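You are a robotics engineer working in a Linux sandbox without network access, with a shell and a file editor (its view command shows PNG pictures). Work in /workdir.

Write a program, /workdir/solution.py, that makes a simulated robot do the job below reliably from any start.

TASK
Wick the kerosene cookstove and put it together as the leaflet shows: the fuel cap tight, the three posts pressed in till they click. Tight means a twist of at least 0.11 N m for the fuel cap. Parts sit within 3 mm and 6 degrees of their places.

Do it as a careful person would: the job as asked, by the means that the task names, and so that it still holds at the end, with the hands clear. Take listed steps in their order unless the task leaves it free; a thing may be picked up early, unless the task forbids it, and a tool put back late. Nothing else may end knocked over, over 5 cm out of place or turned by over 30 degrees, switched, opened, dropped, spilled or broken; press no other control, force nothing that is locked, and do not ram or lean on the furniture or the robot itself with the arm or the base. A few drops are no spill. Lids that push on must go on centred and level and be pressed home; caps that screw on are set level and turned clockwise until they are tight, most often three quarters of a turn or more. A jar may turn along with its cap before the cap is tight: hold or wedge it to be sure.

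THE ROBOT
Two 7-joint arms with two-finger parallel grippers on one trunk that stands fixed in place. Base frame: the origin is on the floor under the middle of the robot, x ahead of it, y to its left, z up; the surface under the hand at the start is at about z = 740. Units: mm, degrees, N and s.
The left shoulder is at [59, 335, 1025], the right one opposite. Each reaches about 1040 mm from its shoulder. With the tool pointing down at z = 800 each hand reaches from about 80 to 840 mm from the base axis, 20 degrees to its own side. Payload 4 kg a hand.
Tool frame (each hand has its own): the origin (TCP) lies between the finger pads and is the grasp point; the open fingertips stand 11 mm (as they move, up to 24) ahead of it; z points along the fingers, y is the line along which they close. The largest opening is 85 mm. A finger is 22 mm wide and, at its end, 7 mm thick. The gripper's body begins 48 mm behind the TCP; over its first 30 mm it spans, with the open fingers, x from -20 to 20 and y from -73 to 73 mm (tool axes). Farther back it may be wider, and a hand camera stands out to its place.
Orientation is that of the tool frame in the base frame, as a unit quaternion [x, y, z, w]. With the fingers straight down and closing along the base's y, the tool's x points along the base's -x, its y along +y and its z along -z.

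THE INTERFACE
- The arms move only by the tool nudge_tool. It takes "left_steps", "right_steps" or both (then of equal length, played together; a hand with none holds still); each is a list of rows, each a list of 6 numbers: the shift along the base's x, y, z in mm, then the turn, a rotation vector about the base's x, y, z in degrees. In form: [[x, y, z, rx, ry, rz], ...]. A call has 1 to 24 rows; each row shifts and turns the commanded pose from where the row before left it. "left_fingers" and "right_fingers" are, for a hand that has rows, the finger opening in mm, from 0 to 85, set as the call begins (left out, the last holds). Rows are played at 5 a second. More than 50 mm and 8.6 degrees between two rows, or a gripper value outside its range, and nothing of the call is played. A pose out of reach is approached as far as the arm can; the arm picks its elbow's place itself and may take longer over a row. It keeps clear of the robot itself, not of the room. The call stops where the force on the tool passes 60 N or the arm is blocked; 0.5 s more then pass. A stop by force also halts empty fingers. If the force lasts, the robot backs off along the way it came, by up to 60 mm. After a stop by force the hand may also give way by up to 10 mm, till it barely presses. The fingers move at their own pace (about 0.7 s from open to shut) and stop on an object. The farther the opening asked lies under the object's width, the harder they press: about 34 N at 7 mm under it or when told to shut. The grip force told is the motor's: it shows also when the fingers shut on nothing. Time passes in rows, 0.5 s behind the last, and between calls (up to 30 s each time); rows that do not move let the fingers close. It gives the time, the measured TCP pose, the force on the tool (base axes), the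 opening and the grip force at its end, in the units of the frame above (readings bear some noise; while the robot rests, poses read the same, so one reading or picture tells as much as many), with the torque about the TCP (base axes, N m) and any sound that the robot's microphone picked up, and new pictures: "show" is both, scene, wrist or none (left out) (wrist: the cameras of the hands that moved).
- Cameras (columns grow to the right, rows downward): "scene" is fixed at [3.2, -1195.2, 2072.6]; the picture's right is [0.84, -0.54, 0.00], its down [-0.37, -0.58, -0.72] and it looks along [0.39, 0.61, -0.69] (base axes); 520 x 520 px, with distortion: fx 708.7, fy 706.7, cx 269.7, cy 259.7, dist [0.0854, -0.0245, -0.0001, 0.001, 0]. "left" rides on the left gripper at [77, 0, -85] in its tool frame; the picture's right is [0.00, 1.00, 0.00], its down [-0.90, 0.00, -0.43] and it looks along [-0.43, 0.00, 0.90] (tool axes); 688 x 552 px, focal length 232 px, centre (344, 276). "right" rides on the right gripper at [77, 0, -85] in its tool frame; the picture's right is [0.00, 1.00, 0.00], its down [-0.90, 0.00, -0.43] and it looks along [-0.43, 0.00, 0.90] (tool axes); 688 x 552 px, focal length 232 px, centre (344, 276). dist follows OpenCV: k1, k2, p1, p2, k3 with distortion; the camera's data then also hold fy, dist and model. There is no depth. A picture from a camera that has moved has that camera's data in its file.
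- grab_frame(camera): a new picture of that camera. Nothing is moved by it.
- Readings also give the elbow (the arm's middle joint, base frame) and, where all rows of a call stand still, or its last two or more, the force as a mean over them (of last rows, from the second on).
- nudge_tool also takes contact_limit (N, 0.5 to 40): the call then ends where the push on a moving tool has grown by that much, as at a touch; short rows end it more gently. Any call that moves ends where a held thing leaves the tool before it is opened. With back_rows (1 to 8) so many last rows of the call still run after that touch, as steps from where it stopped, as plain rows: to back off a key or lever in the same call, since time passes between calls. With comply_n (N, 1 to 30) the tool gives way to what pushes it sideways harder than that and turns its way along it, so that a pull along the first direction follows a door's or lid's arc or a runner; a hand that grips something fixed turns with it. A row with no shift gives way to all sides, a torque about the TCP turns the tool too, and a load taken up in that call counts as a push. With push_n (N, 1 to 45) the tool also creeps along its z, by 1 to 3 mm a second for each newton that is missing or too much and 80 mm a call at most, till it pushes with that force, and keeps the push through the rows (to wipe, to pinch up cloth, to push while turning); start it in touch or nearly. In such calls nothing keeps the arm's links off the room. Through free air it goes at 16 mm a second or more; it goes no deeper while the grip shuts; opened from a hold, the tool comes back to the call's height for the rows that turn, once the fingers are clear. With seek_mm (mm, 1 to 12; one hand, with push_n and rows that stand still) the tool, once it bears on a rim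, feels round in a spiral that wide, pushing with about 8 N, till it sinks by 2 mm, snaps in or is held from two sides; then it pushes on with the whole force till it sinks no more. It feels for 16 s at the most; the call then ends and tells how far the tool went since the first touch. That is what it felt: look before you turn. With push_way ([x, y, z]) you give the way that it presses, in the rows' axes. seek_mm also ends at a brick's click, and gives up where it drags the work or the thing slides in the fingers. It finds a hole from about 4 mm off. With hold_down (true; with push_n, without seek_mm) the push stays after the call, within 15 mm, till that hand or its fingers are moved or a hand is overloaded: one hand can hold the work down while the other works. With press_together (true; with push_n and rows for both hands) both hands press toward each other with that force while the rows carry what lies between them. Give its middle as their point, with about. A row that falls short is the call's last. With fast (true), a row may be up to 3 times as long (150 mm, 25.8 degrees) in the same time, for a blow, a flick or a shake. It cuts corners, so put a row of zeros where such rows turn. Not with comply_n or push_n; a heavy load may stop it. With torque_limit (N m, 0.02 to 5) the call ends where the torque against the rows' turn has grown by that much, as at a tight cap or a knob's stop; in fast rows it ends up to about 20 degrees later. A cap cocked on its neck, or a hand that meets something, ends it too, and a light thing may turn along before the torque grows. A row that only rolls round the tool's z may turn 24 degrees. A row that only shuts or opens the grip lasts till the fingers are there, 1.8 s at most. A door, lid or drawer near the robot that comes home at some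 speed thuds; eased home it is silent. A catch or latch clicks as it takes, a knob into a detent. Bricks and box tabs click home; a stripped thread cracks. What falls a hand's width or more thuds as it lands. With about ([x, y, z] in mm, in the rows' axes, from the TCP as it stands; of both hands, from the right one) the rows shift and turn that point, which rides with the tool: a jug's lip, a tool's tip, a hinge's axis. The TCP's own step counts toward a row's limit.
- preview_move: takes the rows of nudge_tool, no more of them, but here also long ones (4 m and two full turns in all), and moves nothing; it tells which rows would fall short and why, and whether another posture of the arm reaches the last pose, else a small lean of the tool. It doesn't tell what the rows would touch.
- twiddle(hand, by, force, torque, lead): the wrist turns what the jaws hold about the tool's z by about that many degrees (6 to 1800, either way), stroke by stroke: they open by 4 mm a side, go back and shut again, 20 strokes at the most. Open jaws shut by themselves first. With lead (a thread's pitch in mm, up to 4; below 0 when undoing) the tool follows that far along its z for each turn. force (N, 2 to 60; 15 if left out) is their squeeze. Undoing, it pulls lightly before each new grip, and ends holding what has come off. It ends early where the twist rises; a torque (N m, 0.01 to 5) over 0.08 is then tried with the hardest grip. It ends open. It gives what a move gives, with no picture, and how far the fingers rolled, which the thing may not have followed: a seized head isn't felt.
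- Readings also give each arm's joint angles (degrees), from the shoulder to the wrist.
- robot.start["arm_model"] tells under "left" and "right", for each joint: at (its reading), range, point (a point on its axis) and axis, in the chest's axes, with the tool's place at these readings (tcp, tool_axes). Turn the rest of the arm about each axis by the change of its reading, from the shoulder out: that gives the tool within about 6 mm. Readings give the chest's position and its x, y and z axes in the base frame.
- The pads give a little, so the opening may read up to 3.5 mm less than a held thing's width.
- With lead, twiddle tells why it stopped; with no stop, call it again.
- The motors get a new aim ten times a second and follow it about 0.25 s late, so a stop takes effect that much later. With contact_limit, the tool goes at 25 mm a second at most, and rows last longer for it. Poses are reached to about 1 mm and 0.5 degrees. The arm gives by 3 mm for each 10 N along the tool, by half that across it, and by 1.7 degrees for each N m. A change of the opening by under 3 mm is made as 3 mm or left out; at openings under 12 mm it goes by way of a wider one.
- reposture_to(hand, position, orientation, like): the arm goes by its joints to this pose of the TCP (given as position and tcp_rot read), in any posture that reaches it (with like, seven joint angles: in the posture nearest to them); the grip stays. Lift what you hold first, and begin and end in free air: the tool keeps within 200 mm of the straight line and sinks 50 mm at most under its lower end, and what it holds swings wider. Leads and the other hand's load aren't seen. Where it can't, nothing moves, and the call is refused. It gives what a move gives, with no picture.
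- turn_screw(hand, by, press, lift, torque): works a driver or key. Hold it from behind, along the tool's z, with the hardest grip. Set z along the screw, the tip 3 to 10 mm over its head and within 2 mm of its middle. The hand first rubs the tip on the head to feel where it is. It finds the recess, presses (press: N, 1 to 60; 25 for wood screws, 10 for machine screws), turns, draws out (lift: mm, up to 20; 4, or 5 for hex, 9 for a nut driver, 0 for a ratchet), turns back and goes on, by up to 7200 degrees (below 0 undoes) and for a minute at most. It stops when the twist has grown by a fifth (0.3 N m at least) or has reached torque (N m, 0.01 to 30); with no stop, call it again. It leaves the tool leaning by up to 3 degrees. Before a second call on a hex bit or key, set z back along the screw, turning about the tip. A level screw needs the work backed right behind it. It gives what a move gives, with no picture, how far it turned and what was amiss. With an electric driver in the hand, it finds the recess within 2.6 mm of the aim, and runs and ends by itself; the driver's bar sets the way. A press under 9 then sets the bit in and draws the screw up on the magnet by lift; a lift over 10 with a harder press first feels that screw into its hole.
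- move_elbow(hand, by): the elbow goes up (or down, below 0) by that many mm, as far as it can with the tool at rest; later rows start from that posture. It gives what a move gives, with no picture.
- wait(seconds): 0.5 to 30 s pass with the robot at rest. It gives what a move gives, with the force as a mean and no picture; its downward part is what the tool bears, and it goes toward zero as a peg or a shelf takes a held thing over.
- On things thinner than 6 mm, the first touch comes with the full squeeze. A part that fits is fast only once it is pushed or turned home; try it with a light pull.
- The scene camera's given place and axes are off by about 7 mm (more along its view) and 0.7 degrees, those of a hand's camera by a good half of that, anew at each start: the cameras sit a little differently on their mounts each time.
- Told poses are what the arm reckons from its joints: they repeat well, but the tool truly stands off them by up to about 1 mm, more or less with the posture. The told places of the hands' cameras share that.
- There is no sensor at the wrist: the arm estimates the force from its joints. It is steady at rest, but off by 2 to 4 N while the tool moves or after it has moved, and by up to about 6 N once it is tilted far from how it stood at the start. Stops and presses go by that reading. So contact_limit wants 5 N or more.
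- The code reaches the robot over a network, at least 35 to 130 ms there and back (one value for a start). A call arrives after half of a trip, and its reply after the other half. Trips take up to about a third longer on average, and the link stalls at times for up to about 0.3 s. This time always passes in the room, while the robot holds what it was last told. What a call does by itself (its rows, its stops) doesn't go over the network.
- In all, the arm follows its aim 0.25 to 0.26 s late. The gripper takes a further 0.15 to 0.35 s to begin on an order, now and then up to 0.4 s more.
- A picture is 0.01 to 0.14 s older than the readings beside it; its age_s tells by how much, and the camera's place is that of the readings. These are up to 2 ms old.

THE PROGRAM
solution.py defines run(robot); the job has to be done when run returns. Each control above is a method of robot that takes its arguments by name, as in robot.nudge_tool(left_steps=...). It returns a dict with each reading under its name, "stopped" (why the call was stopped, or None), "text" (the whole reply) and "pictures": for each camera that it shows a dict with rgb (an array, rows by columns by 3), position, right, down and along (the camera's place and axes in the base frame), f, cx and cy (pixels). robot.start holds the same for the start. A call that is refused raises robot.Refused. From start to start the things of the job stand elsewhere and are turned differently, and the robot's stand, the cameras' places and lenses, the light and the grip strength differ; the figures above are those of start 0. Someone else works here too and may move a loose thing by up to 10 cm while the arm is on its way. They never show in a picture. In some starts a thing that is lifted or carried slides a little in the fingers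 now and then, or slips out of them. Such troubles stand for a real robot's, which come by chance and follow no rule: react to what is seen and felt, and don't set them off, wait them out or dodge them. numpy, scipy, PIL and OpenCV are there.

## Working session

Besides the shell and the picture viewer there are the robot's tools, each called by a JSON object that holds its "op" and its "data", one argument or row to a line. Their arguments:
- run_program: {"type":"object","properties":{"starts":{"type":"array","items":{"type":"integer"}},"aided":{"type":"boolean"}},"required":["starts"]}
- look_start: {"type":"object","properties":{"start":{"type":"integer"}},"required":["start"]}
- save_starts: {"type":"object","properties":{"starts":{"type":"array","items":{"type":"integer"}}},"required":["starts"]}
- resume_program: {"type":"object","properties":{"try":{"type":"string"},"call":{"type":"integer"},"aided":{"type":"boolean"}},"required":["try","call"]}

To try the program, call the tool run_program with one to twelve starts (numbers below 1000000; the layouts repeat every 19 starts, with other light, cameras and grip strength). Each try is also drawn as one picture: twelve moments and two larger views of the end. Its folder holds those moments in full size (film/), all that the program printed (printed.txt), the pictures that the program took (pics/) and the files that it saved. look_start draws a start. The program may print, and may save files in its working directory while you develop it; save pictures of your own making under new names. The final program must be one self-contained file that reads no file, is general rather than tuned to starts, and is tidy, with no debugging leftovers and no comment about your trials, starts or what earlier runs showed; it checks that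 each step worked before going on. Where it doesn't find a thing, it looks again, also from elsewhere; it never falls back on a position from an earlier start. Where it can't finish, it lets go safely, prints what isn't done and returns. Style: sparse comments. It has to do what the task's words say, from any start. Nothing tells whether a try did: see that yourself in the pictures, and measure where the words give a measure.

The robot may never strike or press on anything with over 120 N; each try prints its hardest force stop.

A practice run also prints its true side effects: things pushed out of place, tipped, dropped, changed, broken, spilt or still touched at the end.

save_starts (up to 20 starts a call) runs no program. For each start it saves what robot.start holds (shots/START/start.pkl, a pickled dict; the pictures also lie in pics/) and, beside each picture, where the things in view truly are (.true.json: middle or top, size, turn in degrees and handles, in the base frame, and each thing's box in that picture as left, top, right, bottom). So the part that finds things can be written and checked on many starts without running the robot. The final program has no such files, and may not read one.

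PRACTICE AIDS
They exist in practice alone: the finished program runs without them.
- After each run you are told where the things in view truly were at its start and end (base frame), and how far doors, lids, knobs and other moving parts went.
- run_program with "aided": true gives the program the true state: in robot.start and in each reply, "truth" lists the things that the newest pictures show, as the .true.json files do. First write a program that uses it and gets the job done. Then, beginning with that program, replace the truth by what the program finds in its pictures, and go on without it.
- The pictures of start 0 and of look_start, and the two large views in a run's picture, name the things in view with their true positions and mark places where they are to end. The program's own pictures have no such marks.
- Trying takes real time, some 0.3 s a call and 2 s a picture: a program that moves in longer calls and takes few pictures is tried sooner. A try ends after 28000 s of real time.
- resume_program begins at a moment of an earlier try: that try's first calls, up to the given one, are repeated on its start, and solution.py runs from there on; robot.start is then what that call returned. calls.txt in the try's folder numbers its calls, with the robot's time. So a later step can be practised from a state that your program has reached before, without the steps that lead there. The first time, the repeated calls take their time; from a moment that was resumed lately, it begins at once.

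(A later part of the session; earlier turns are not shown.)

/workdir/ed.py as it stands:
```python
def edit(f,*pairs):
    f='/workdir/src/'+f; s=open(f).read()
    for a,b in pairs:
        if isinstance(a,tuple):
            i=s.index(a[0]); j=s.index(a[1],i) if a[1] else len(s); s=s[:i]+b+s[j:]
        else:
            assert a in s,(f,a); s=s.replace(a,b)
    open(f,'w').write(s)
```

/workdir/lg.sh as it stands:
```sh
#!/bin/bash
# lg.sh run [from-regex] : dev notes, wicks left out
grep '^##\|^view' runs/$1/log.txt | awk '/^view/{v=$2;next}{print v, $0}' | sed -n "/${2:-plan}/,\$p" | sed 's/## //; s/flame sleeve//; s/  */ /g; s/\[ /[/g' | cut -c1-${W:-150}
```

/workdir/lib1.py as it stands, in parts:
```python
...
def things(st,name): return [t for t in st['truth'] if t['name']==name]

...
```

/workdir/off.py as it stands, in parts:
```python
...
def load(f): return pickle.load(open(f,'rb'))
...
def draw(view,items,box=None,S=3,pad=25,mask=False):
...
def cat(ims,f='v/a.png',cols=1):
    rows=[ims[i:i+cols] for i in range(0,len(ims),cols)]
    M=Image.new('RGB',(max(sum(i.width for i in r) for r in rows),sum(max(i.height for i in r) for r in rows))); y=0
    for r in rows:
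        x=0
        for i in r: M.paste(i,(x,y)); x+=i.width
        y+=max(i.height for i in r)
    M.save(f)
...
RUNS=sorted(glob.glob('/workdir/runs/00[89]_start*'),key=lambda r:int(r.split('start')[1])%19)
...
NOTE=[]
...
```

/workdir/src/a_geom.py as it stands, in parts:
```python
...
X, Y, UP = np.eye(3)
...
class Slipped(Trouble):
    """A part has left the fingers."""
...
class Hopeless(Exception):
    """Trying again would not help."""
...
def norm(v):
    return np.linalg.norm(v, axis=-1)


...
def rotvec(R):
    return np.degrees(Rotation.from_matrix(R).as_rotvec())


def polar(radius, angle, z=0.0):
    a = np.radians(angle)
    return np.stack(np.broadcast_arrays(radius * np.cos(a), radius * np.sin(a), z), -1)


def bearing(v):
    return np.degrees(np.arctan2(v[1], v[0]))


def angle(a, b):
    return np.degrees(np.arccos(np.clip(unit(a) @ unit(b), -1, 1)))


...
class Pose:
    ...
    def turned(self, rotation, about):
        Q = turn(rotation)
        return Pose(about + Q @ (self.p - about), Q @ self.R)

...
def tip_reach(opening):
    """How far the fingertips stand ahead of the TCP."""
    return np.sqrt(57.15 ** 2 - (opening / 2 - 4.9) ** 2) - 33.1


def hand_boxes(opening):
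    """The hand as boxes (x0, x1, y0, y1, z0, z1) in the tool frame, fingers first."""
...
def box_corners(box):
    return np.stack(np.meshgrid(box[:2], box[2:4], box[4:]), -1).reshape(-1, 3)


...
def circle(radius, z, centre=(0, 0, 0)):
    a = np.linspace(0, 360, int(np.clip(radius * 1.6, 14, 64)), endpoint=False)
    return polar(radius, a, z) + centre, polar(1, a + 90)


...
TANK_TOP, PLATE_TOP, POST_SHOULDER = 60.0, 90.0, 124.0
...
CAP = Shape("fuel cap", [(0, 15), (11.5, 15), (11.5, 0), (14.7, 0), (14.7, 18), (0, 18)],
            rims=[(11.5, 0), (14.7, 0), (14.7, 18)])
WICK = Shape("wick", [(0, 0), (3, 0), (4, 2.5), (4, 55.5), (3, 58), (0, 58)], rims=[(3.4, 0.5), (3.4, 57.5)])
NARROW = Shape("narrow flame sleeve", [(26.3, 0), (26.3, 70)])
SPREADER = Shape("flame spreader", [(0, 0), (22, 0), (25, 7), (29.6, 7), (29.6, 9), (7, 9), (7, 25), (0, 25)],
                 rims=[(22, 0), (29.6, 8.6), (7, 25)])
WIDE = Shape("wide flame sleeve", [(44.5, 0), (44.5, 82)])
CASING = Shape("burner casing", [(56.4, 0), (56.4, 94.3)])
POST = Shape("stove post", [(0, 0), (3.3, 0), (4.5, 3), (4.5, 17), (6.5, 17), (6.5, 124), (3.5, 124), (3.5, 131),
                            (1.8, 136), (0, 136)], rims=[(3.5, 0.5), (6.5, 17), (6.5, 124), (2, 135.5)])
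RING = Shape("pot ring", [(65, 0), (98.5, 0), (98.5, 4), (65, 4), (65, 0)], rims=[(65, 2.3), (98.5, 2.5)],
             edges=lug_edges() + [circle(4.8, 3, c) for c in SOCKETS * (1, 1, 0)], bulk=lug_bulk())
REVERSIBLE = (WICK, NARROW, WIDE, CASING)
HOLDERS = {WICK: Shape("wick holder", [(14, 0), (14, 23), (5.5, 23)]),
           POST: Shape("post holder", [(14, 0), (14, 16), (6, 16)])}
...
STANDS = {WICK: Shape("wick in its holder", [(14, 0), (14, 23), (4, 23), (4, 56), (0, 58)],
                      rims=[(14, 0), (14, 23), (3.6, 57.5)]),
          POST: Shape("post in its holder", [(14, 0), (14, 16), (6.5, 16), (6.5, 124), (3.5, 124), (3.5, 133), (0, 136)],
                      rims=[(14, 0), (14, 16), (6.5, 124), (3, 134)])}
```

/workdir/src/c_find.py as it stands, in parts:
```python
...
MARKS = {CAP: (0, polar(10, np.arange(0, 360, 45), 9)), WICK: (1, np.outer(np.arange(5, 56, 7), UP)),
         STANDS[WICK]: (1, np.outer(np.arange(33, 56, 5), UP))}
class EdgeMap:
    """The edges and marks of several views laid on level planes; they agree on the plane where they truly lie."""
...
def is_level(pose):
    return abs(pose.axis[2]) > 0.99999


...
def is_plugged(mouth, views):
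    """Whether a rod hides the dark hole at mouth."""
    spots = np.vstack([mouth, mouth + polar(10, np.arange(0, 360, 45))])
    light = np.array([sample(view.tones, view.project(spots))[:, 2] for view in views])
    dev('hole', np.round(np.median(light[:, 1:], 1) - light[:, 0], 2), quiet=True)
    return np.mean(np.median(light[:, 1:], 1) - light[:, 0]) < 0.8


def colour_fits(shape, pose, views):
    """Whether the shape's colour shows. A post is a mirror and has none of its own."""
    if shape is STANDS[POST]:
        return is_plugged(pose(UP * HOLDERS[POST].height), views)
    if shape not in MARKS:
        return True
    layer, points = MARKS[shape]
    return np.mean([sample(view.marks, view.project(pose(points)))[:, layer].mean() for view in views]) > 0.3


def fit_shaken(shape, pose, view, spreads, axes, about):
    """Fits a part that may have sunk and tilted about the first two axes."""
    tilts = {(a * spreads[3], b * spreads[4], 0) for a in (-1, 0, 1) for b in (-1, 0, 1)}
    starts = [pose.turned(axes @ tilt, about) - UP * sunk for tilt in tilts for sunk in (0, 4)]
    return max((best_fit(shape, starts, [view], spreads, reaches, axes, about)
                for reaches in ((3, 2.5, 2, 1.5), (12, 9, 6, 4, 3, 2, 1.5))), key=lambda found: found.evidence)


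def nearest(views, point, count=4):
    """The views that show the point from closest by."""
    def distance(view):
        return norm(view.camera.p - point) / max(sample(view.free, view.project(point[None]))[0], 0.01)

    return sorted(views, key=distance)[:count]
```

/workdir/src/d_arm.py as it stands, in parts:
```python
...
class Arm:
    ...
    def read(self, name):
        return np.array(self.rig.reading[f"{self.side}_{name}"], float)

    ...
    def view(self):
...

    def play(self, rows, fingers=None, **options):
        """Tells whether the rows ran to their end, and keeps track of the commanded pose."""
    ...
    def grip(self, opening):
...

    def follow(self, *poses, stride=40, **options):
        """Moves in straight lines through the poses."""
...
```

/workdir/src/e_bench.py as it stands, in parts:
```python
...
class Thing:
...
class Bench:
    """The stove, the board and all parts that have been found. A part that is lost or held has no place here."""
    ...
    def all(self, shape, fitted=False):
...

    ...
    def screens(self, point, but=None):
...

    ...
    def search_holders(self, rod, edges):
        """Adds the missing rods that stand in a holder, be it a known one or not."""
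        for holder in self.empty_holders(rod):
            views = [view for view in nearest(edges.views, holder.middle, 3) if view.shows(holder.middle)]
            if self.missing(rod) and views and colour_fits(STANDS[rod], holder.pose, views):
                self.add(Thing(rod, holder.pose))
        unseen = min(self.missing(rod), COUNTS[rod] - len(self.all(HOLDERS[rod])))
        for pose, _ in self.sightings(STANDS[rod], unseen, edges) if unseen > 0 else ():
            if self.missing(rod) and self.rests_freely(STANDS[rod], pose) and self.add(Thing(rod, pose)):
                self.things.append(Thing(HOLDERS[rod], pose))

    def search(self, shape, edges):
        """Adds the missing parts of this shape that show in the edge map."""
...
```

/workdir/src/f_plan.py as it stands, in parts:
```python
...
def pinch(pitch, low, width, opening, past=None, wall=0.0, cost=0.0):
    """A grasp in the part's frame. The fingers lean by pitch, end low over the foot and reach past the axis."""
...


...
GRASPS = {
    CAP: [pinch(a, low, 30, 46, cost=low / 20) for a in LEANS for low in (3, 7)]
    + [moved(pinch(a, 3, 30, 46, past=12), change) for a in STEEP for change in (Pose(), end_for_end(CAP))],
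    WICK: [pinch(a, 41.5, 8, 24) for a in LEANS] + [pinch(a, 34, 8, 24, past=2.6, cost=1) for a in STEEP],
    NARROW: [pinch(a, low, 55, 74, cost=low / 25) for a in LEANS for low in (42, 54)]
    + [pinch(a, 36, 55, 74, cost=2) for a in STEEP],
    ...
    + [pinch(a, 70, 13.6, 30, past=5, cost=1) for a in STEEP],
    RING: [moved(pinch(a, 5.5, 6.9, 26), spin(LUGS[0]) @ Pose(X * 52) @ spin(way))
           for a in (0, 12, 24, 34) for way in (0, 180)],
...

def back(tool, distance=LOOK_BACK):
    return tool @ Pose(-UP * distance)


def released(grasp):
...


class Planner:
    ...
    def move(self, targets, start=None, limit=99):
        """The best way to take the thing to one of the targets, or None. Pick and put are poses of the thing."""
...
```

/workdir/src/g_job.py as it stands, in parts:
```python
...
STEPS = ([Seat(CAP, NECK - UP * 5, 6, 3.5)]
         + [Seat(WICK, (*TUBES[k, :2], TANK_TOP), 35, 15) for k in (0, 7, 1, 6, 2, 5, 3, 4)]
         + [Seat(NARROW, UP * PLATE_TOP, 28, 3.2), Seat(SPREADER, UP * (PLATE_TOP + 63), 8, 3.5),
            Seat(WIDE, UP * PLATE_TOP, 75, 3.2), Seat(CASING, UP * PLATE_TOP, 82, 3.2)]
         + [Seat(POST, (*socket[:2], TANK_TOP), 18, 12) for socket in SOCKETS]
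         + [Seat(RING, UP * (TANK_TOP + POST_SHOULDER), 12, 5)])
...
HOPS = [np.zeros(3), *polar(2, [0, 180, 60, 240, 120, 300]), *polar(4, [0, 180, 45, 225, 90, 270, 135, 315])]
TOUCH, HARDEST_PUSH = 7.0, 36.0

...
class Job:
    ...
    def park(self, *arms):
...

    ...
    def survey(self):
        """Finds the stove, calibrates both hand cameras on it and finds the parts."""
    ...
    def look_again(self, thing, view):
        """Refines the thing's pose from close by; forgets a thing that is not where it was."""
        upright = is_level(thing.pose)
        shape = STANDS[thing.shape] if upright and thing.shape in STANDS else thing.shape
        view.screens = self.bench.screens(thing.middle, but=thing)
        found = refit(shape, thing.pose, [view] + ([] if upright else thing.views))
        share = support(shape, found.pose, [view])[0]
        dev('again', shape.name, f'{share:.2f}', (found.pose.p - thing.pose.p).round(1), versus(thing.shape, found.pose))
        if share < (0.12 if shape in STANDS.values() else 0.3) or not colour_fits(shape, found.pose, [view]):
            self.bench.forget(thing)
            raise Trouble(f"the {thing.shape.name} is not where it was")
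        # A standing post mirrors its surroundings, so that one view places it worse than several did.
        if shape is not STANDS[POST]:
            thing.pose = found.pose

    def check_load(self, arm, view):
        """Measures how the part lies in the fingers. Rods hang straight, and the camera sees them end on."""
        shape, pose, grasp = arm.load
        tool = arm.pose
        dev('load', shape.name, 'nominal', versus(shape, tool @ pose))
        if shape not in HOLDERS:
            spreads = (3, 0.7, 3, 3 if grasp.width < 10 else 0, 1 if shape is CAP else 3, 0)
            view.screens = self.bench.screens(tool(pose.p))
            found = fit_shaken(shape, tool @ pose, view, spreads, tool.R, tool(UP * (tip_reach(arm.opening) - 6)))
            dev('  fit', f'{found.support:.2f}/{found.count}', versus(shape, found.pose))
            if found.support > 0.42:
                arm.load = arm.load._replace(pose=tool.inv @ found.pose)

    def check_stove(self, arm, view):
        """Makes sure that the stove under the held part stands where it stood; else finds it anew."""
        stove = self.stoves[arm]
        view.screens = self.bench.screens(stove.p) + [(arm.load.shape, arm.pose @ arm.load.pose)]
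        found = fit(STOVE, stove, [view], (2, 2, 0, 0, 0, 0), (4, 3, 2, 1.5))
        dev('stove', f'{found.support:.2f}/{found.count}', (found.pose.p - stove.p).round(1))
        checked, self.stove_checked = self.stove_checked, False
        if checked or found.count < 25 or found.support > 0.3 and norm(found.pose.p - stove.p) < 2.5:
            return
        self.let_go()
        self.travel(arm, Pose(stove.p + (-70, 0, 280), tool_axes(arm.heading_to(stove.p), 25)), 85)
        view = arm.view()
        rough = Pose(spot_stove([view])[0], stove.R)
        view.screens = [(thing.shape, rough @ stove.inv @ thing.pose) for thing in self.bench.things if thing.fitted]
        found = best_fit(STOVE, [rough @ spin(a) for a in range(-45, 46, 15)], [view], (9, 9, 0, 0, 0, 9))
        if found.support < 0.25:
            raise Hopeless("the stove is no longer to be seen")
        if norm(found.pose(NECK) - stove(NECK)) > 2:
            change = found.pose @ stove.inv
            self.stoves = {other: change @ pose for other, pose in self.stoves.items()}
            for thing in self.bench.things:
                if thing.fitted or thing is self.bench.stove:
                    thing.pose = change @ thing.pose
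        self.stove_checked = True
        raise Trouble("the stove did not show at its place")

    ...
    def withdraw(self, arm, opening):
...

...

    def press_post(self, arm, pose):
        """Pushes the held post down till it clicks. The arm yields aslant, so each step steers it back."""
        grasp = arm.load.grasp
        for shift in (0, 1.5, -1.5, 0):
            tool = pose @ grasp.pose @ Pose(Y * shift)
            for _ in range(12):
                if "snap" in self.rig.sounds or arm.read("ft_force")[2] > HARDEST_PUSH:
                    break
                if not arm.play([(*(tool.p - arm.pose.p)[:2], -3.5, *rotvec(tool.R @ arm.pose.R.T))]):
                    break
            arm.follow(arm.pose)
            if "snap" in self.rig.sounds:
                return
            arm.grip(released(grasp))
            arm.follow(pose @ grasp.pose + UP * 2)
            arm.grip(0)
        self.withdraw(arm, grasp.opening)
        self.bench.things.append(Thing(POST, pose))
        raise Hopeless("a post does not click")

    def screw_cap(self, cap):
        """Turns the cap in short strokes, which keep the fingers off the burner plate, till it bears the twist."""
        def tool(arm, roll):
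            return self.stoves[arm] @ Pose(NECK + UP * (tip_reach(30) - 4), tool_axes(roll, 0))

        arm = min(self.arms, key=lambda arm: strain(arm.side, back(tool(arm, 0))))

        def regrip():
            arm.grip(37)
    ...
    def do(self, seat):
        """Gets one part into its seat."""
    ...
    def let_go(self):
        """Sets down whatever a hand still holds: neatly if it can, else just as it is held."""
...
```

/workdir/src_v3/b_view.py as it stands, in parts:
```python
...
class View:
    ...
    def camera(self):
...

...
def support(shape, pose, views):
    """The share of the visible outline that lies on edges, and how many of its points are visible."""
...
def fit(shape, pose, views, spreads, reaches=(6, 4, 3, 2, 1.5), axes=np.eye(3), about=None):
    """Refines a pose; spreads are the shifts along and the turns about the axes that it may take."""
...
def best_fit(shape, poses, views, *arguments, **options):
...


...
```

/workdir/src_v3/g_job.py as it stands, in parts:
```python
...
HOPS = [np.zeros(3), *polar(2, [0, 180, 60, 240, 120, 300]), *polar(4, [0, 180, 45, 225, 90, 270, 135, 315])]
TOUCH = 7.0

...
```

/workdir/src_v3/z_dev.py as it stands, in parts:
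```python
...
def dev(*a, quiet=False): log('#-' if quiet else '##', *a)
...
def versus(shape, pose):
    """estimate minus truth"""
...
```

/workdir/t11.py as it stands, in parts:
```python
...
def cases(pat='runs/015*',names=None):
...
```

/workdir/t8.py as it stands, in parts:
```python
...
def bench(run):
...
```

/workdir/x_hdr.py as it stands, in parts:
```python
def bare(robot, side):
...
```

```bash
cd /workdir && python - <<'E'
from ed import edit
edit('c_find.py',("- light[:, 0]) < 0.8","- light[:, 0]) < 0.65"),
 (('    if shape is STANDS[POST]:\n        return is_plugged','    if shape not in MARKS'),'''    if shape is STANDS[POST]:
        return is_filled(HOLDERS[POST], pose, views)
'''),
 ('''def colour_fits(''','''def is_filled(holder, pose, views):
    return is_plugged(pose(UP * holder.height), views)


def colour_fits('''))
edit('e_bench.py',("colour_fits(STANDS[rod], holder.pose, views)","is_filled(holder.shape, holder.pose, views)"))
edit('g_job.py',
 (('        if share < (0.12','            self.bench.forget'),'''        if shape is thing.shape:
            there = share > 0.3 and colour_fits(shape, found.pose, [view])
        else:
            there = is_filled(HOLDERS[thing.shape], thing.pose, [view])
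        if not there:
'''),
 (('        """Measures how the part lies','    def check_stove'),'''        """Measures how the part lies in the fingers. Rods hang straight, and the camera sees them end on."""
        shape, pose, _ = arm.load
        tool = arm.pose
        dev('load', shape.name, 'nominal', versus(shape, tool @ pose))
        if shape in PLAY:
            view.screens = self.bench.screens(tool(pose.p))
            found = fit_shaken(shape, tool @ pose, view, PLAY[shape], tool.R, tool(UP * (tip_reach(arm.opening) - 6)))
            dev('  fit', f'{found.support:.2f}/{found.count}', versus(shape, found.pose))
            if found.support > 0.42:
                arm.load = arm.load._replace(pose=tool.inv @ found.pose)

'''),
 ("        if checked or found.count < 25 or found.support > 0.3 and norm(found.pose.p - stove.p) < 2.5:\n","        hidden = found.count < 25 or angle(view.camera.p - stove(UP * PLATE_TOP), UP) > 55\n        if checked or hidden or found.support > 0.3 and norm(found.pose.p - stove.p) < 2.5:\n"),
 ("TOUCH, HARDEST_PUSH","""# How far a part may slide along and turn about the tool's axes in the fingers.
PLAY = {CAP: (1.5, 0.3, 2, 0, 0, 0), SPREADER: (1.5, 0.3, 2, 0, 0, 0), NARROW: (3, 0.7, 3, 0, 3, 0),
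        **dict.fromkeys((WIDE, CASING, RING), (3, 0.7, 3, 3, 3, 0))}
TOUCH, HARDEST_PUSH"""))
E
cat > x_drop.py <<'E'


_pick = Job.pick; _DROPS = {CAP: 1, WICK: 2, NARROW: 1, SPREADER: 1, WIDE: 1, CASING: 1, POST: 1, RING: 1}
def _droppick(self, thing, move):
    _pick(self, thing, move); arm = move.arm; sh = thing.shape
    if _DROPS[sh] and (sh not in HOLDERS or is_level(thing.pose)):
        _DROPS[sh] -= 1; rng = np.random.default_rng(int(abs(arm.pose.p.sum()) * 10))
        arm.follow(arm.aim + UP * rng.uniform(30, 70))
        arm.follow((arm.aim + polar(rng.uniform(5, 20) if sh in HOLDERS else 3, rng.uniform(0, 360))).turned(polar(4, rng.uniform(0, 360)), arm.pose.p))
        arm.load = None; arm.grip(move.grasp.opening); arm.follow(arm.aim + UP * 60); dev('DROP', sh.name)
        raise Slipped(f'DROP {sh.name}', sh, arm.pose.p)
Job.pick = _droppick
def run(robot):
    job = Job(robot); job.survey()
    for seat in STEPS:
        try: job.do(seat)
        except Hopeless as e: print('HOPELESS', e)
    job.let_go(); job.park(*job.arms)
E
./build.sh dev
```

```text
1566 solution.py
```

{"op": "run_program", "data": {
  "starts": [46,48,49,52],
  "aided": true
}}

```text
start 46: the program ran to its end; ended at 681 s after 423 calls; force stops 0; side effects: none; picture: runs/017_start46/film.png
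truly, at the start (base frame, mm): cotton wick middle [595.0, 255.0, 781.0], turned -90.0 degrees; cotton wick middle [595.0, 303.0, 781.0], turned -90.0 degrees; cotton wick middle [595.0, 351.0, 781.0], turned -90.0 degrees; cotton wick middle [595.0, 399.0, 781.0], turned -90.0 degrees; cotton wick middle [547.0, 255.0, 781.0], turned -90.0 degrees; cotton wick middle [547.0, 303.0, 781.0], turned -90.0 degrees; cotton wick middle [547.0, 351.0, 781.0], turned -90.0 degrees; cotton wick middle [547.0, 399.0, 781.0], turned -90.0 degrees; narrow flame sleeve middle [499.0, 177.0, 782.0], turned 23.0 degrees; flame spreader middle [543.0, -286.0, 764.0], turned -42.0 degrees; wide flame sleeve middle [799.0, -268.0, 793.0], turned 149.0 degrees; burner casing middle [778.0, -105.0, 799.0], turned -90.0 degrees; pot ring middle [735.0, 350.0, 764.0], turned -90.0 degrees; fuel cap middle [633.0, -211.0, 761.0], turned -25.0 degrees; stove post middle [565.0, -70.0, 820.0], turned -90.0 degrees; stove post middle [565.0, -130.0, 820.0], turned -90.0 degrees
truly, at the end (base frame, mm): cotton wick middle [675.0, 53.0, 841.0], turned -16.0 degrees; narrow flame sleeve middle [675.0, 90.0, 877.0], turned -93.0 degrees; flame spreader middle [675.0, 91.0, 917.0], turned -72.0 degrees; wide flame sleeve middle [675.0, 90.0, 883.0], turned 161.0 degrees; burner casing middle [675.0, 90.0, 889.0], turned -42.0 degrees; pot ring middle [675.0, 90.0, 949.0], turned -90.0 degrees; fuel cap middle [585.0, 90.0, 834.0], turned 81.0 degrees; stove post middle [758.0, 90.0, 881.0], turned -15.0 degrees; stove post middle [633.0, 162.0, 881.0], turned -47.0 degrees; stove post middle [633.0, 18.0, 881.0], turned -30.0 degrees

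start 48: the program ran to its end; ended at 727 s after 472 calls; force stops 0; side effects: none; picture: runs/017_start48/film.png
truly, at the start (base frame, mm): cotton wick middle [645.0, 55.0, 781.0], turned -90.0 degrees; cotton wick middle [645.0, 103.0, 781.0], turned -90.0 degrees; cotton wick middle [645.0, 151.0, 781.0], turned -90.0 degrees; cotton wick middle [645.0, 199.0, 781.0], turned -90.0 degrees; cotton wick middle [597.0, 55.0, 781.0], turned -90.0 degrees; cotton wick middle [597.0, 103.0, 781.0], turned -90.0 degrees; cotton wick middle [597.0, 151.0, 781.0], turned -90.0 degrees; cotton wick middle [597.0, 199.0, 781.0], turned -90.0 degrees; narrow flame sleeve middle [684.0, -298.0, 787.0], turned -170.0 degrees; flame spreader middle [556.0, -160.0, 760.0], turned 92.0 degrees; wide flame sleeve middle [791.0, -490.0, 793.0], turned 6.0 degrees; burner casing middle [828.0, -305.0, 799.0], turned -90.0 degrees; pot ring middle [785.0, 150.0, 764.0], turned -90.0 degrees; fuel cap middle [651.0, -499.0, 761.0], turned 107.0 degrees; stove post middle [615.0, -270.0, 820.0], turned -90.0 degrees; stove post middle [615.0, -330.0, 820.0], turned -90.0 degrees
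truly, at the end (base frame, mm): cotton wick middle [699.0, -135.0, 841.0], turned -45.0 degrees; cotton wick middle [689.0, -110.0, 841.0], turned 125.0 degrees; cotton wick middle [762.0, -110.0, 841.0], turned 175.0 degrees; cotton wick middle [699.0, -84.0, 841.0], turned -152.0 degrees; narrow flame sleeve middle [725.0, -110.0, 877.0], turned -154.0 degrees; flame spreader middle [726.0, -110.0, 917.0], turned -178.0 degrees; wide flame sleeve middle [724.0, -109.0, 883.0], turned 47.0 degrees; burner casing middle [725.0, -109.0, 889.0], turned -76.0 degrees; pot ring middle [726.0, -109.0, 949.0], turned -90.0 degrees; fuel cap middle [635.0, -110.0, 834.0], turned -73.0 degrees; stove post middle [808.0, -110.0, 881.0], turned -24.0 degrees; stove post middle [683.0, -38.0, 881.0], turned -56.0 degrees; stove post middle [683.0, -182.0, 881.0], turned -124.0 degrees

start 49: the program ran to its end; ended at 724 s after 453 calls; force stops 0; side effects: none; picture: runs/017_start49/film.png
truly, at the start (base frame, mm): cotton wick middle [595.0, 105.0, 781.0], turned -90.0 degrees; cotton wick middle [595.0, 153.0, 781.0], turned -90.0 degrees; cotton wick middle [595.0, 201.0, 781.0], turned -90.0 degrees; cotton wick middle [595.0, 249.0, 781.0], turned -90.0 degrees; cotton wick middle [547.0, 105.0, 781.0], turned -90.0 degrees; cotton wick middle [547.0, 153.0, 781.0], turned -90.0 degrees; cotton wick middle [547.0, 201.0, 781.0], turned -90.0 degrees; cotton wick middle [547.0, 249.0, 781.0], turned -90.0 degrees; narrow flame sleeve middle [652.0, -317.0, 787.0], turned 8.0 degrees; flame spreader middle [559.0, -417.0, 764.0], turned -137.0 degrees; wide flame sleeve middle [748.0, -457.0, 793.0], turned -177.0 degrees; burner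 casing middle [778.0, -255.0, 799.0], turned -90.0 degrees; pot ring middle [735.0, 200.0, 764.0], turned -90.0 degrees; fuel cap middle [509.0, -335.0, 756.0], turned -149.0 degrees; stove post middle [565.0, -220.0, 820.0], turned -90.0 degrees; stove post middle [565.0, -280.0, 820.0], turned -90.0 degrees
truly, at the end (base frame, mm): cotton wick middle [649.0, -85.0, 841.0], turned -166.0 degrees; cotton wick middle [639.0, -60.0, 841.0], turned 147.0 degrees; cotton wick middle [650.0, -34.0, 841.0], turned -45.0 degrees; narrow flame sleeve middle [675.0, -59.0, 877.0], turned -22.0 degrees; flame spreader middle [675.0, -59.0, 917.0], turned -152.0 degrees; wide flame sleeve middle [675.0, -60.0, 883.0], turned -146.0 degrees; burner casing middle [675.0, -59.0, 889.0], turned -44.0 degrees; pot ring middle [675.0, -59.0, 949.0], turned -90.0 degrees; fuel cap middle [585.0, -60.0, 834.0], turned 50.0 degrees; stove post middle [758.0, -60.0, 881.0], turned -133.0 degrees; stove post middle [633.0, 12.0, 881.0], turned -56.0 degrees; stove post middle [633.0, -132.0, 881.0], turned -120.0 degrees

start 52: the program ran to its end; ended at 733 s after 488 calls; force stops 0; side effects: none; picture: runs/017_start52/film.png
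truly, at the start (base frame, mm): cotton wick middle [595.0, 55.0, 781.0], turned -90.0 degrees; cotton wick middle [595.0, 103.0, 781.0], turned -90.0 degrees; cotton wick middle [595.0, 151.0, 781.0], turned -90.0 degrees; cotton wick middle [595.0, 199.0, 781.0], turned -90.0 degrees; cotton wick middle [547.0, 55.0, 781.0], turned -90.0 degrees; cotton wick middle [547.0, 103.0, 781.0], turned -90.0 degrees; cotton wick middle [547.0, 151.0, 781.0], turned -90.0 degrees; cotton wick middle [547.0, 199.0, 781.0], turned -90.0 degrees; narrow flame sleeve middle [691.0, -507.0, 787.0], turned -176.0 degrees; flame spreader middle [580.0, -484.0, 764.0], turned -109.0 degrees; wide flame sleeve middle [805.0, -521.0, 789.0], turned 21.0 degrees; burner casing middle [778.0, -305.0, 799.0], turned -90.0 degrees; pot ring middle [769.0, 234.0, 764.0], turned 9.0 degrees; fuel cap middle [733.0, -411.0, 761.0], turned 100.0 degrees; stove post middle [565.0, -270.0, 820.0], turned -90.0 degrees; stove post middle [565.0, -330.0, 820.0], turned -90.0 degrees
truly, at the end (base frame, mm): cotton wick middle [701.0, -135.0, 841.0], turned -105.0 degrees; narrow flame sleeve middle [675.0, -110.0, 877.0], turned 157.0 degrees; flame spreader middle [676.0, -110.0, 917.0], turned 159.0 degrees; wide flame sleeve middle [676.0, -110.0, 883.0], turned 96.0 degrees; burner casing middle [675.0, -110.0, 889.0], turned -41.0 degrees; pot ring middle [675.0, -109.0, 949.0], turned -90.0 degrees; fuel cap middle [585.0, -110.0, 834.0], turned -140.0 degrees; stove post middle [758.0, -110.0, 881.0], turned -25.0 degrees; stove post middle [633.0, -38.0, 881.0], turned -154.0 degrees; stove post middle [633.0, -182.0, 881.0], turned -74.0 degrees
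the flame spreader slipped out of the hand; trying again
the stove post slipped out of the hand; trying again
the stove post slipped out of the hand; trying again
```

```bash
cd /workdir; ./lg.sh 017_start52 'plan flame' | grep -v 'stove 0\|  fit\|seated' | cut -c1-110; grep -h 'heard' runs/017*/log.txt | sed "s/ T \[[^]]*\]//; s/ q \[[^]]*\]//; s/.* F / F /" | cut -c1-80 | tr '\n' ';'; grep -n -B2 ' o 0.[0-9] ' runs/017_start52/log.txt | grep nudge | sed "s/ T \[[^]]*\]//; s/ q \[[^]]*\]//" | cut -c1-140
```

```text
50 plan flame spreader ('right', 0.2, 15)
51 again flame spreader 0.55 [-0.8 -0.4 0. ] err[0.1 0.3 0.5] tilt 0.0/0
55 search flame spreader [0.7 0.7 0.7]
55 plan flame spreader ('right', 0.9, 28)
56 again flame spreader 0.59 [-0.1 0.7 0. ] err[0.2 0.2 0.5] tilt 0.0/0
57 load flame spreader nominal err[-0.1 -0.4 -0.1] tilt 0.2/1
57 fit 0.45/45 err[-1.2 0.6 0.3] tilt 0.2/1
57 lower flame spreader [0. 0. 0.] [0.2 0. 0.5]
58 plan wide ('right', 1.9, 26)
59 again wide 0.70 [0.2 -1. -0.5] err[0.1 0.2 0.8] tilt 11.7/12
60 load wide nominal err[-0.3 0.4 -0.7] tilt 0.3/1
60 fit 0.69/78 err[0. 0.2 -0.2] tilt 1.3/1
60 lower wide [0. 0. 0.] [0.6 -0.5 -0.4]
61 plan burner casing ('right', 1.0, 22)
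62 again burner casing 0.71 [0. -0.3 0. ] err[-0.2 0.6 1. ] tilt 0.1/0
63 load burner casing nominal err[-0.9 4.3 5.4] tilt 0.4/3
63 fit 0.65/93 err[-0.6 0.9 -0.5] tilt 3.3/3
63 lower burner casing [0. 0. 0.] [0.7 -0.4 -0.4]
64 plan stove post ('right', 1.1, 28)
65 again post in its holder 0.45 [0.4 0.4 0. ] err[0.6 0.4 0. ] tilt 0.0/0
66 load stove post nominal err[0.3 0.2 0.6] tilt 0.1/0
66 lower stove post [0. 0. 0.] [0.5 0.6 2.4]
66 plan stove post ('right', 0.4, 15)
67 again post in its holder 0.32 [-0.2 0.1 0. ] err[0.3 0.2 0. ] tilt 0.0/0
71 plan stove post ('right', 0.8, 28)
72 again post in its holder 0.41 [-1.1 0.5 0. ] err[-0.5 0.6 0. ] tilt 0.0/0
73 load stove post nominal err[0.2 -0.1 -0. ] tilt 0.3/1
73 lower stove post [0. 0. 0.] [-0.2 -0.1 1.5]
73 plan stove post ('right', 0.4, 0)
74 again post in its holder 0.48 [-0.6 0.2 0. ] err[-192.8 -279.7 -61. ] tilt 0.0/0
78 plan stove post ('right', 0.7, 28)
79 again post in its holder 0.29 [-0.5 -0.5 0. ] err[-192.7 -280.4 -61. ] tilt 0.0/0
80 load stove post nominal err[-124.6 -72.1 34.8] tilt 0.5/0
80 lower stove post [0. 0. 0.] [0.4 -0.2 1.5]
80 plan pot ring ('left', 1.4, 34)
81 again pot ring 0.61 [1. -0.4 0. ] err[0.7 0.7 0. ] tilt 0.0/0
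82 load pot ring nominal err[1.1 0.7 -0.6] tilt 0.2/0
82 fit 0.61/30 err[1.1 -0.4 1.9] tilt 3.6/0
82 lower pot ring [0. 0. 0.] [0.2 -0.9 0.8]
 F [-0.7, 0.0, 14.6] o 13.1 ['heard: snap']; F [-0.8, -1.8, 27.7] o 13.4 ['heard: snap']; F [-0.2, -1.8, 22.2] o 14.1 ['heard: snap']; F [-1.0, -0.9, 22.7] o 13.7 ['heard: snap']; F [-1.8, -0.6, 24.4] o 13.7 ['heard: snap']; F [-0.4, -0.7, 14.2] o 13.7 ['heard: snap']; F [-2.3, -0.4, 25.1] o 13.5 ['heard: snap']; F [0.1, -1.5, 24.5] o 13.5 ['heard: snap']; F [-1.7, -0.8, 17.9] o 13.5 ['heard: snap']; F [-1.6, -0.3, -0.2] o 0.0 ['heard: thud', 'stops so far: 1', 'stopped in row 6; F [-5.6, -1.0, 14.1] o 13.7 ['heard: snap', 'stops so far: 1']; F [-2.0, -0.2, 27.6] o 13.7 ['heard: snap', 'stops so far: 1']; F [-5.7, 1.4, 22.9] o 13.7 ['heard: snap', 'stops so far: 1'];644-305 nudge r 1 {'right_fingers': 0.0} t 472.7 (2.1) [576.7, -487.3, 788.8] F [-2.9, 0.4, 1.2] o 14.1 ['stops so far: 1']
646:306 nudge r 6  t 474.5 (2.6) [576.5, -487.3, 968.1] F [-1.6, -0.3, -0.2] o 0.0 ['heard: thud', 'stops so far: 1', 'stopped in row 6 (rig
839-395 nudge r 1 {'right_fingers': 0.0} t 614.5 (2.6) [562.4, -326.3, 878.0] F [-0.1, 0.6, 0.4] o 13.7 ['stops so far: 1']
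841:396 nudge r 7  t 616.0 (3.4) [561.7, -325.7, 1011.3] F [-0.2, 0.3, -1.1] o 0.0 ['stops so far: 1', 'stopped in row 5 (right hand): the h
923-435 nudge r 1 {'right_fingers': 0.0} t 662.9 (1.9) [566.3, -389.5, 873.7] F [-2.4, 0.8, 1.5] o 14.1 ['stops so far: 1']
925:436 nudge r 7  t 664.3 (2.9) [565.7, -389.6, 998.1] F [-1.3, 0.1, -0.4] o 0.0 ['stops so far: 1', 'stopped in row 5 (right hand): the he
```

View /workdir/runs/017_start52/film.png

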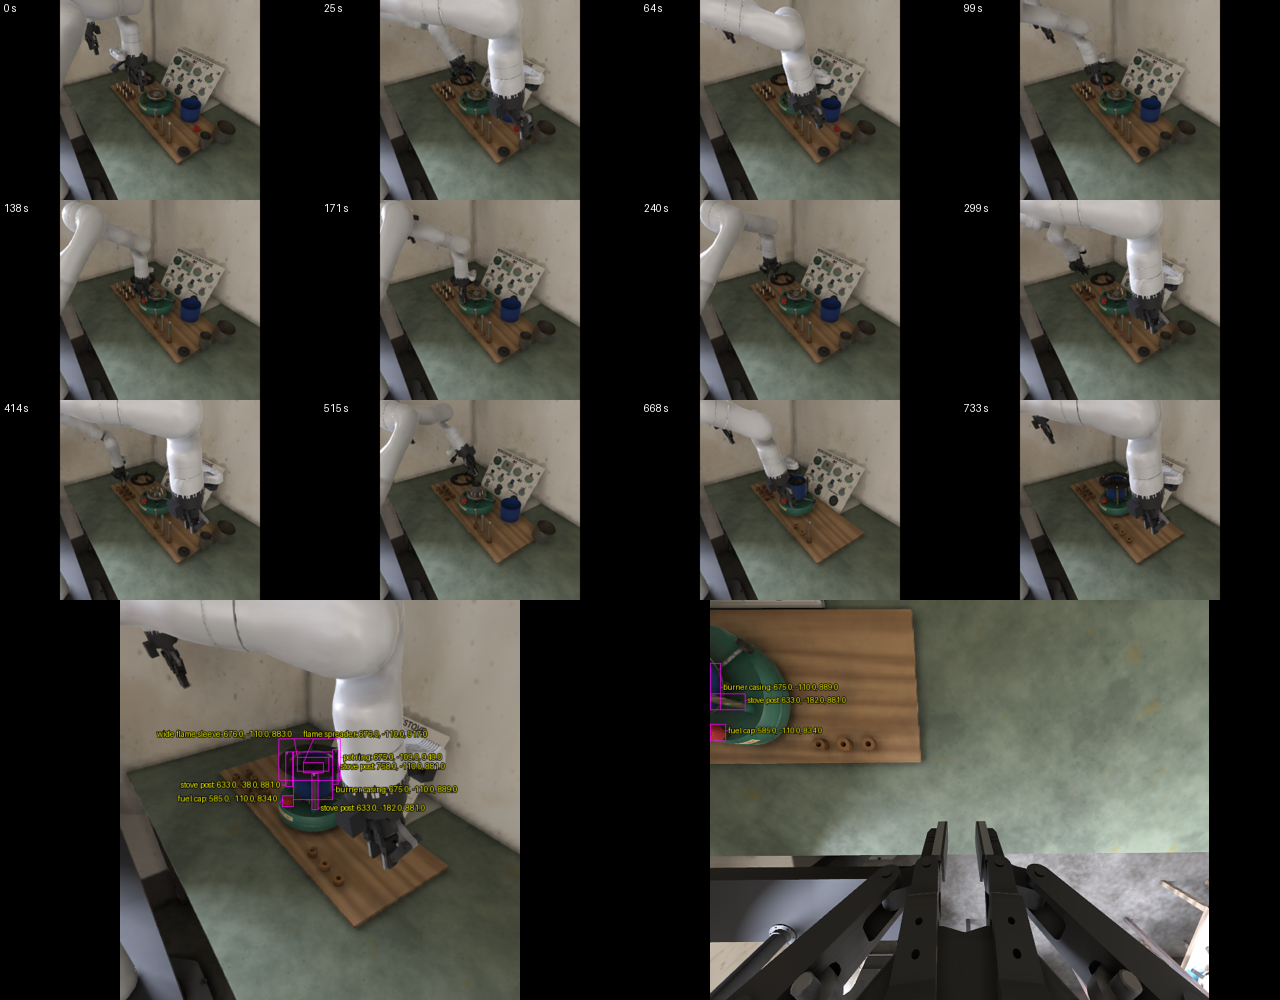

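```bash
cd /workdir && grep -n "heard: snap" runs/017_start46/log.txt | cut -c1-100; cat > x_press.py <<'E'


def run(robot):
    rig, arm, truth = bare(robot, SIDE); arm.aim = arm.pose; tool = arm.pose
    for k in range(10):
        ok = arm.play([(*(tool.p - arm.pose.p)[:2], -3.5, *rotvec(tool.R @ arm.pose.R.T))])
        print(k, ok, (arm.pose.p - tool.p).round(1), arm.read('ft_force'), rig.reading['stopped'])
        if not ok: break
E
python - <<'E'
from t11 import *
ims=[]
for run,n,v,sh,pose,t in cases('runs/017*',['pot ring']):
    ims.append(draw(v,[(sh,pose)],box=(60,20,630,520),S=.8)); print(run,n,support(sh,pose,[v]))
cat(ims,cols=4)
E
```

```text
765:356 nudge l 1  t 586.2 (2.9) [750.2, 91.9, 941.6] F [-0.7, 0.0, 14.6] T [0.0, 0.1, -0.01] o 13.1
813:378 nudge l 1  t 614.2 (3.2) [628.8, 163.4, 938.5] F [-0.8, -1.8, 27.7] T [0.11, -0.11, 0.01] o 
863:401 nudge r 1  t 645.9 (2.3) [629.7, 16.5, 938.8] F [-0.2, -1.8, 22.2] T [0.25, -0.03, -0.02] o 
46 67 (np.float64(0.6741240352967043), 105)
48 68 (np.float64(0.5564745637169691), 103)
49 67 (np.float64(0.13932036270547998), 104)
52 82 (np.float64(0.4720062087257007), 28)
```

View /workdir/v/a.png

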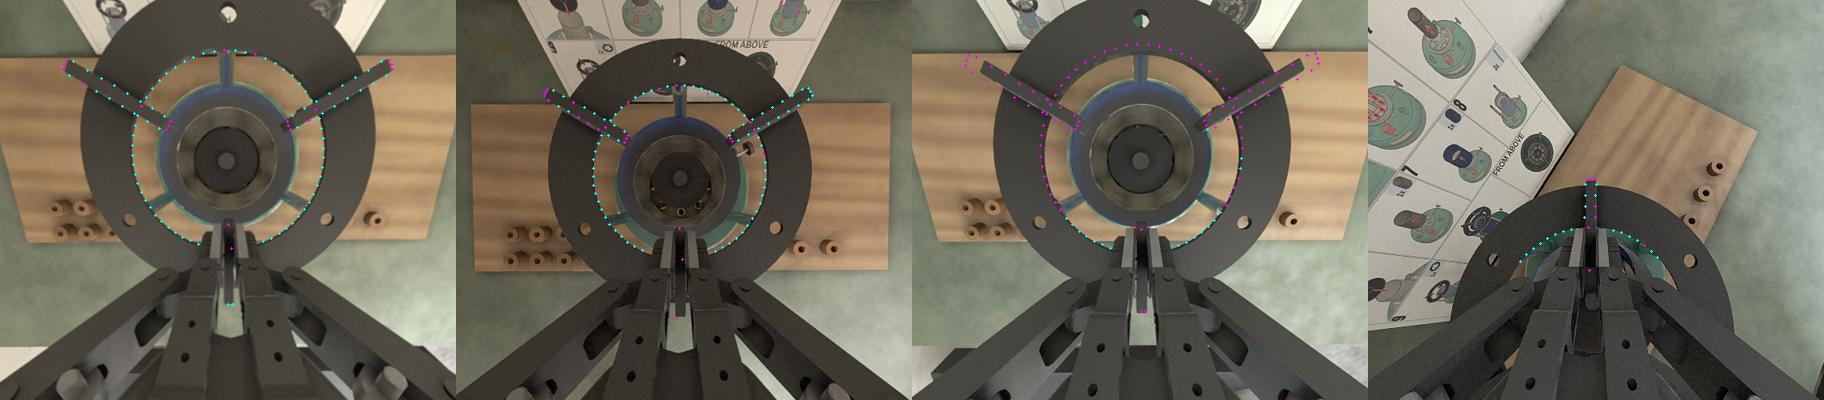

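```bash
cd /workdir && python - <<'E'
from ed import edit
edit('a_geom.py',("rims=[(65, 2.3), (98.5, 2.5)]","rims=[(65, 2.3), (98.5, 4)]"),("circle(4.8, 3, c)","circle(4.8, 4, c)"))
edit('f_plan.py',("pinch(a, 5.5, 6.9, 26)","pinch(a, 5.5, 6.9, 26, cost=way / 300)"))
E
python - <<'E'
from t11 import *
ims=[]
for run,n,v,sh,pose,t in cases('runs/01[57]*',['pot ring']):
    f=fit_shaken(sh,pose,v,PLAY[sh],v.tool.R,v.tool(UP*18)); print(run,n,'%.2f'%f.support,f.count,(f.pose(sh.middle)-t['centre']).round(1),round(f.pose.tilt,1),t['tilt'])
for run in RUNS[::2]:
    V,S,th=survey(run); W=[V[k] for k in (1,6,7,8,9,10,15,16,17,18)]; B=Bench(S,W); E=EdgeMap(W,S.p[:2]+(-330,-600),S.p[:2]+(300,560)); B.search(RING,E)
    t=[t for t in th if t['name']=='pot ring'][0]; r=B.all(RING)[0]; print(NOTE,(r.middle-t['centre']).round(1),round((bearing(r.pose.R[:,0])-t['yaw']-90+60)%120-60,1))
E
sed -i "s/SIDE)/'left')/" x_press.py; ./build.sh x_hdr.py x_press.py
```

```text
20 69 0.72 186 [ 0.1 -0.4  0.2] 0.6 0
32 69 0.72 188 [ 0.3  0.2 -0.6] 0.3 0
34 69 0.73 191 [-0.9  0.3  0.4] 0.1 0
37 71 0.71 189 [ 0.3 -0.7 -0.5] 2.7 2
46 67 0.65 191 [ 0.4  0.2 -1.1] 0.6 0
48 68 0.69 192 [-0.4 -1.3 -0.5] 0.2 0
49 67 0.70 196 [ 1.1  0.6 -0.4] 4.8 5
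52 82 0.59 83 [ 0.5 -0.5  0.6] 4.0 0
['search', 'pot ring', array([0.61, 0.11, 0.1 , 0.09])] [-1.4 -0.3  0. ] -0.7
['search', 'pot ring', array([0.61, 0.15, 0.15])] [ 0.4 -0.   0. ] -0.1
['search', 'pot ring', array([0.55, 0.13, 0.13])] [-0.3 -1.3  0. ] -0.5
['search', 'pot ring', array([0.6 , 0.14, 0.12])] [-0.4 -0.1  0. ] 0.1
['search', 'pot ring', array([0.66])] [-0.9 -0.3  0. ] -0.2
['search', 'pot ring', array([0.5 , 0.13, 0.13, 0.11])] [-0.1  0.8  0. ] -0.0
['search', 'pot ring', array([0.68, 0.13])] [1.3 1.7 0. ] 0.2
1583 solution.py
```

{"op": "resume_program", "data": {
  "try": "017_start46",
  "call": 356
}}

```text
start 46: the program ran to its end; ended at 594 s after 10 calls; force stops 0; side effects: ks post0 is still touched; picture: runs/018_start46/film.png
truly, at the start (base frame, mm): cotton wick middle [595.0, 255.0, 781.0], turned -90.0 degrees; cotton wick middle [595.0, 303.0, 781.0], turned -90.0 degrees; cotton wick middle [595.0, 351.0, 781.0], turned -90.0 degrees; cotton wick middle [595.0, 399.0, 781.0], turned -90.0 degrees; cotton wick middle [547.0, 255.0, 781.0], turned -90.0 degrees; cotton wick middle [547.0, 303.0, 781.0], turned -90.0 degrees; cotton wick middle [547.0, 351.0, 781.0], turned -90.0 degrees; cotton wick middle [547.0, 399.0, 781.0], turned -90.0 degrees; narrow flame sleeve middle [499.0, 177.0, 782.0], turned 23.0 degrees; flame spreader middle [543.0, -286.0, 764.0], turned -42.0 degrees; wide flame sleeve middle [799.0, -268.0, 793.0], turned 149.0 degrees; burner casing middle [778.0, -105.0, 799.0], turned -90.0 degrees; pot ring middle [735.0, 350.0, 764.0], turned -90.0 degrees; fuel cap middle [633.0, -211.0, 761.0], turned -25.0 degrees; stove post middle [565.0, -70.0, 820.0], turned -90.0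 degrees; stove post middle [565.0, -130.0, 820.0], turned -90.0 degrees
truly, at the end (base frame, mm): cotton wick middle [701.0, 64.0, 841.0], turned 165.0 degrees; cotton wick middle [675.0, 53.0, 841.0], turned -16.0 degrees; cotton wick middle [649.0, 65.0, 841.0], turned -161.0 degrees; cotton wick middle [638.0, 90.0, 841.0], turned 137.0 degrees; cotton wick middle [711.0, 90.0, 841.0], turned -30.0 degrees; cotton wick middle [701.0, 115.0, 841.0], turned 151.0 degrees; cotton wick middle [675.0, 126.0, 841.0], turned -76.0 degrees; cotton wick middle [650.0, 115.0, 841.0], turned -165.0 degrees; narrow flame sleeve middle [675.0, 90.0, 877.0], turned -93.0 degrees; flame spreader middle [675.0, 91.0, 917.0], turned -72.0 degrees; wide flame sleeve middle [675.0, 90.0, 883.0], turned 161.0 degrees; burner casing middle [675.0, 90.0, 889.0], turned -42.0 degrees; pot ring middle [735.0, 350.0, 764.0], turned -90.0 degrees; fuel cap middle [585.0, 90.0, 834.0], turned 81.0 degrees; stove post middle [758.0, 90.0, 881.0], turned -15.0 degrees; stove post middle [565.0, -130.0, 820.0], turned -90.0 degrees
0 True [0.1 0.1 0. ] [-3.3  0.7 18.8] None
1 True [ 0.1  0.1 -0.1] [-4.6  1.2 22. ] None
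2 True [ 0.1  0.  -0.2] [-5.2  2.2 25.8] None
3 True [ 0.7 -0.3 -0.3] [-5.8  3.2 28.5] None
4 True [ 0.7 -0.3 -0.7] [-5.3  2.7 31.3] None
5 True [  0.9  -0.7 -12.6] [-1.3 -0.5 22. ] None
6 True [  0.7  -0.6 -12.6] [ 0.7 -0.6 25.7] None
7 True [  0.7  -0.7 -12.6] [ 0.2 -1.6 29.2] None
8 True [  0.8  -0.7 -12.5] [ 2.2 -1.9 32. ] None
9 False [  1.    0.4 -12.8] [-0.8 -0.6  1.6] stopped in row 1 (left hand): the arm was blocked (hand on something outside); the commanded pose is now the measured one
```

```bash
cd /workdir && python - <<'E'
from ed import edit
edit('c_find.py',(('    return max((best_fit(shape, starts','\n\n\ndef nearest'),'''    fits = [fit(shape, start, [view], spreads, reaches, axes, about)
            for start in starts for reaches in ((3, 2.5, 2, 1.5), (12, 9, 6, 4, 3, 2, 1.5))]

    def merit(found):
        change = norm(found.pose(shape.middle) - pose(shape.middle)) + angle(found.pose.axis, pose.axis)
        return found.support - 0.02 * change

    return max(fits, key=merit)'''))
edit('f_plan.py',('''def back(tool''','''def on_shoulder(grasp):
    """The pinch of a post's pin that leans like grasp and bears on the shoulder with the fingers' lowest edge."""
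    x, _, z = grasp.pose.axis
    return pinch(round(np.degrees(np.arctan2(x, -z))), POST_SHOULDER + 1, 7, 22, past=-22 * z)


def back(tool'''))
edit('g_job.py',("TOUCH, HARDEST_PUSH = 7.0, 36.0","TOUCH = 7.0"),
 (('    def press_post','    def screw_cap'),'''    def push_straight(self, arm, tool, force):
        """Pushes down till it clicks or the force is reached. The arm yields aslant, so each step steers it back."""
        for _ in range(14):
            if "snap" in self.rig.sounds or arm.read("ft_force")[2] > force or arm.pose.p[2] < tool.p[2] - 6:
                break
            if not arm.play([(*(tool.p - arm.pose.p)[:2], -3.5, *rotvec(tool.R @ arm.pose.R.T))]):
                break
        arm.follow(arm.pose)
        return "snap" in self.rig.sounds

    def press_post(self, arm, pose):
        """Presses the held post home; one that asks for more than the grip's friction, by its shoulder."""
        grasp = arm.load.grasp
        if self.push_straight(arm, pose @ grasp.pose, FIRST_PUSH):
            return
        arm.load = None
        for shift in (0, 1, -1):
            tool = pose @ on_shoulder(grasp).pose @ Pose(Y * shift)
            arm.grip(released(grasp))
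            arm.follow(tool + UP * 4)
            arm.grip(8)
            arm.follow(tool, stride=2)
            arm.grip(0)
            if self.push_straight(arm, tool, 40):
                return
        self.withdraw(arm, grasp.opening)
        self.bench.things.append(Thing(POST, pose))
        raise Hopeless("a post does not click")

'''),
 ("TOUCH = 7.0","TOUCH, FIRST_PUSH = 7.0, 24.0"))
E
echo "FIRST_PUSH = 8" >> x_drop.py; ./build.sh x_drop.py; python - <<'E'
from off import *
for g in GRASPS[POST]:
    s=on_shoulder(g); c=s.pose(box_corners(hand_boxes(7)[0])); print(round(180-g.pose.tilt), (s.pose.p-g.pose.p).round(1), c[np.argmin(c[:,2])].round(1), np.abs(s.pose.R-g.pose.R).max().round(3))
E
```

```text
1606 solution.py
0 [ 0.  0. 27.] [-11.   -3.5 125. ] 0.0
15 [ 9.2  0.  24.5] [  0.   -3.5 125. ] 0.0
28 [ 6.5  0.  22.3] [ -0.   -3.5 125. ] 0.0
40 [ 3.3  0.  20.3] [  0.   -3.5 125. ] 0.0
45 [ 5.  0. 55.] [ -0.   -3.5 125. ] 0.0
58 [ 5.  0. 55.] [  0.   -3.5 125. ] 0.0
45 [-5.  0. 55.] [  0.   -3.5 125. ] 0.0
58 [-5.  0. 55.] [  0.   -3.5 125. ] 0.0
```

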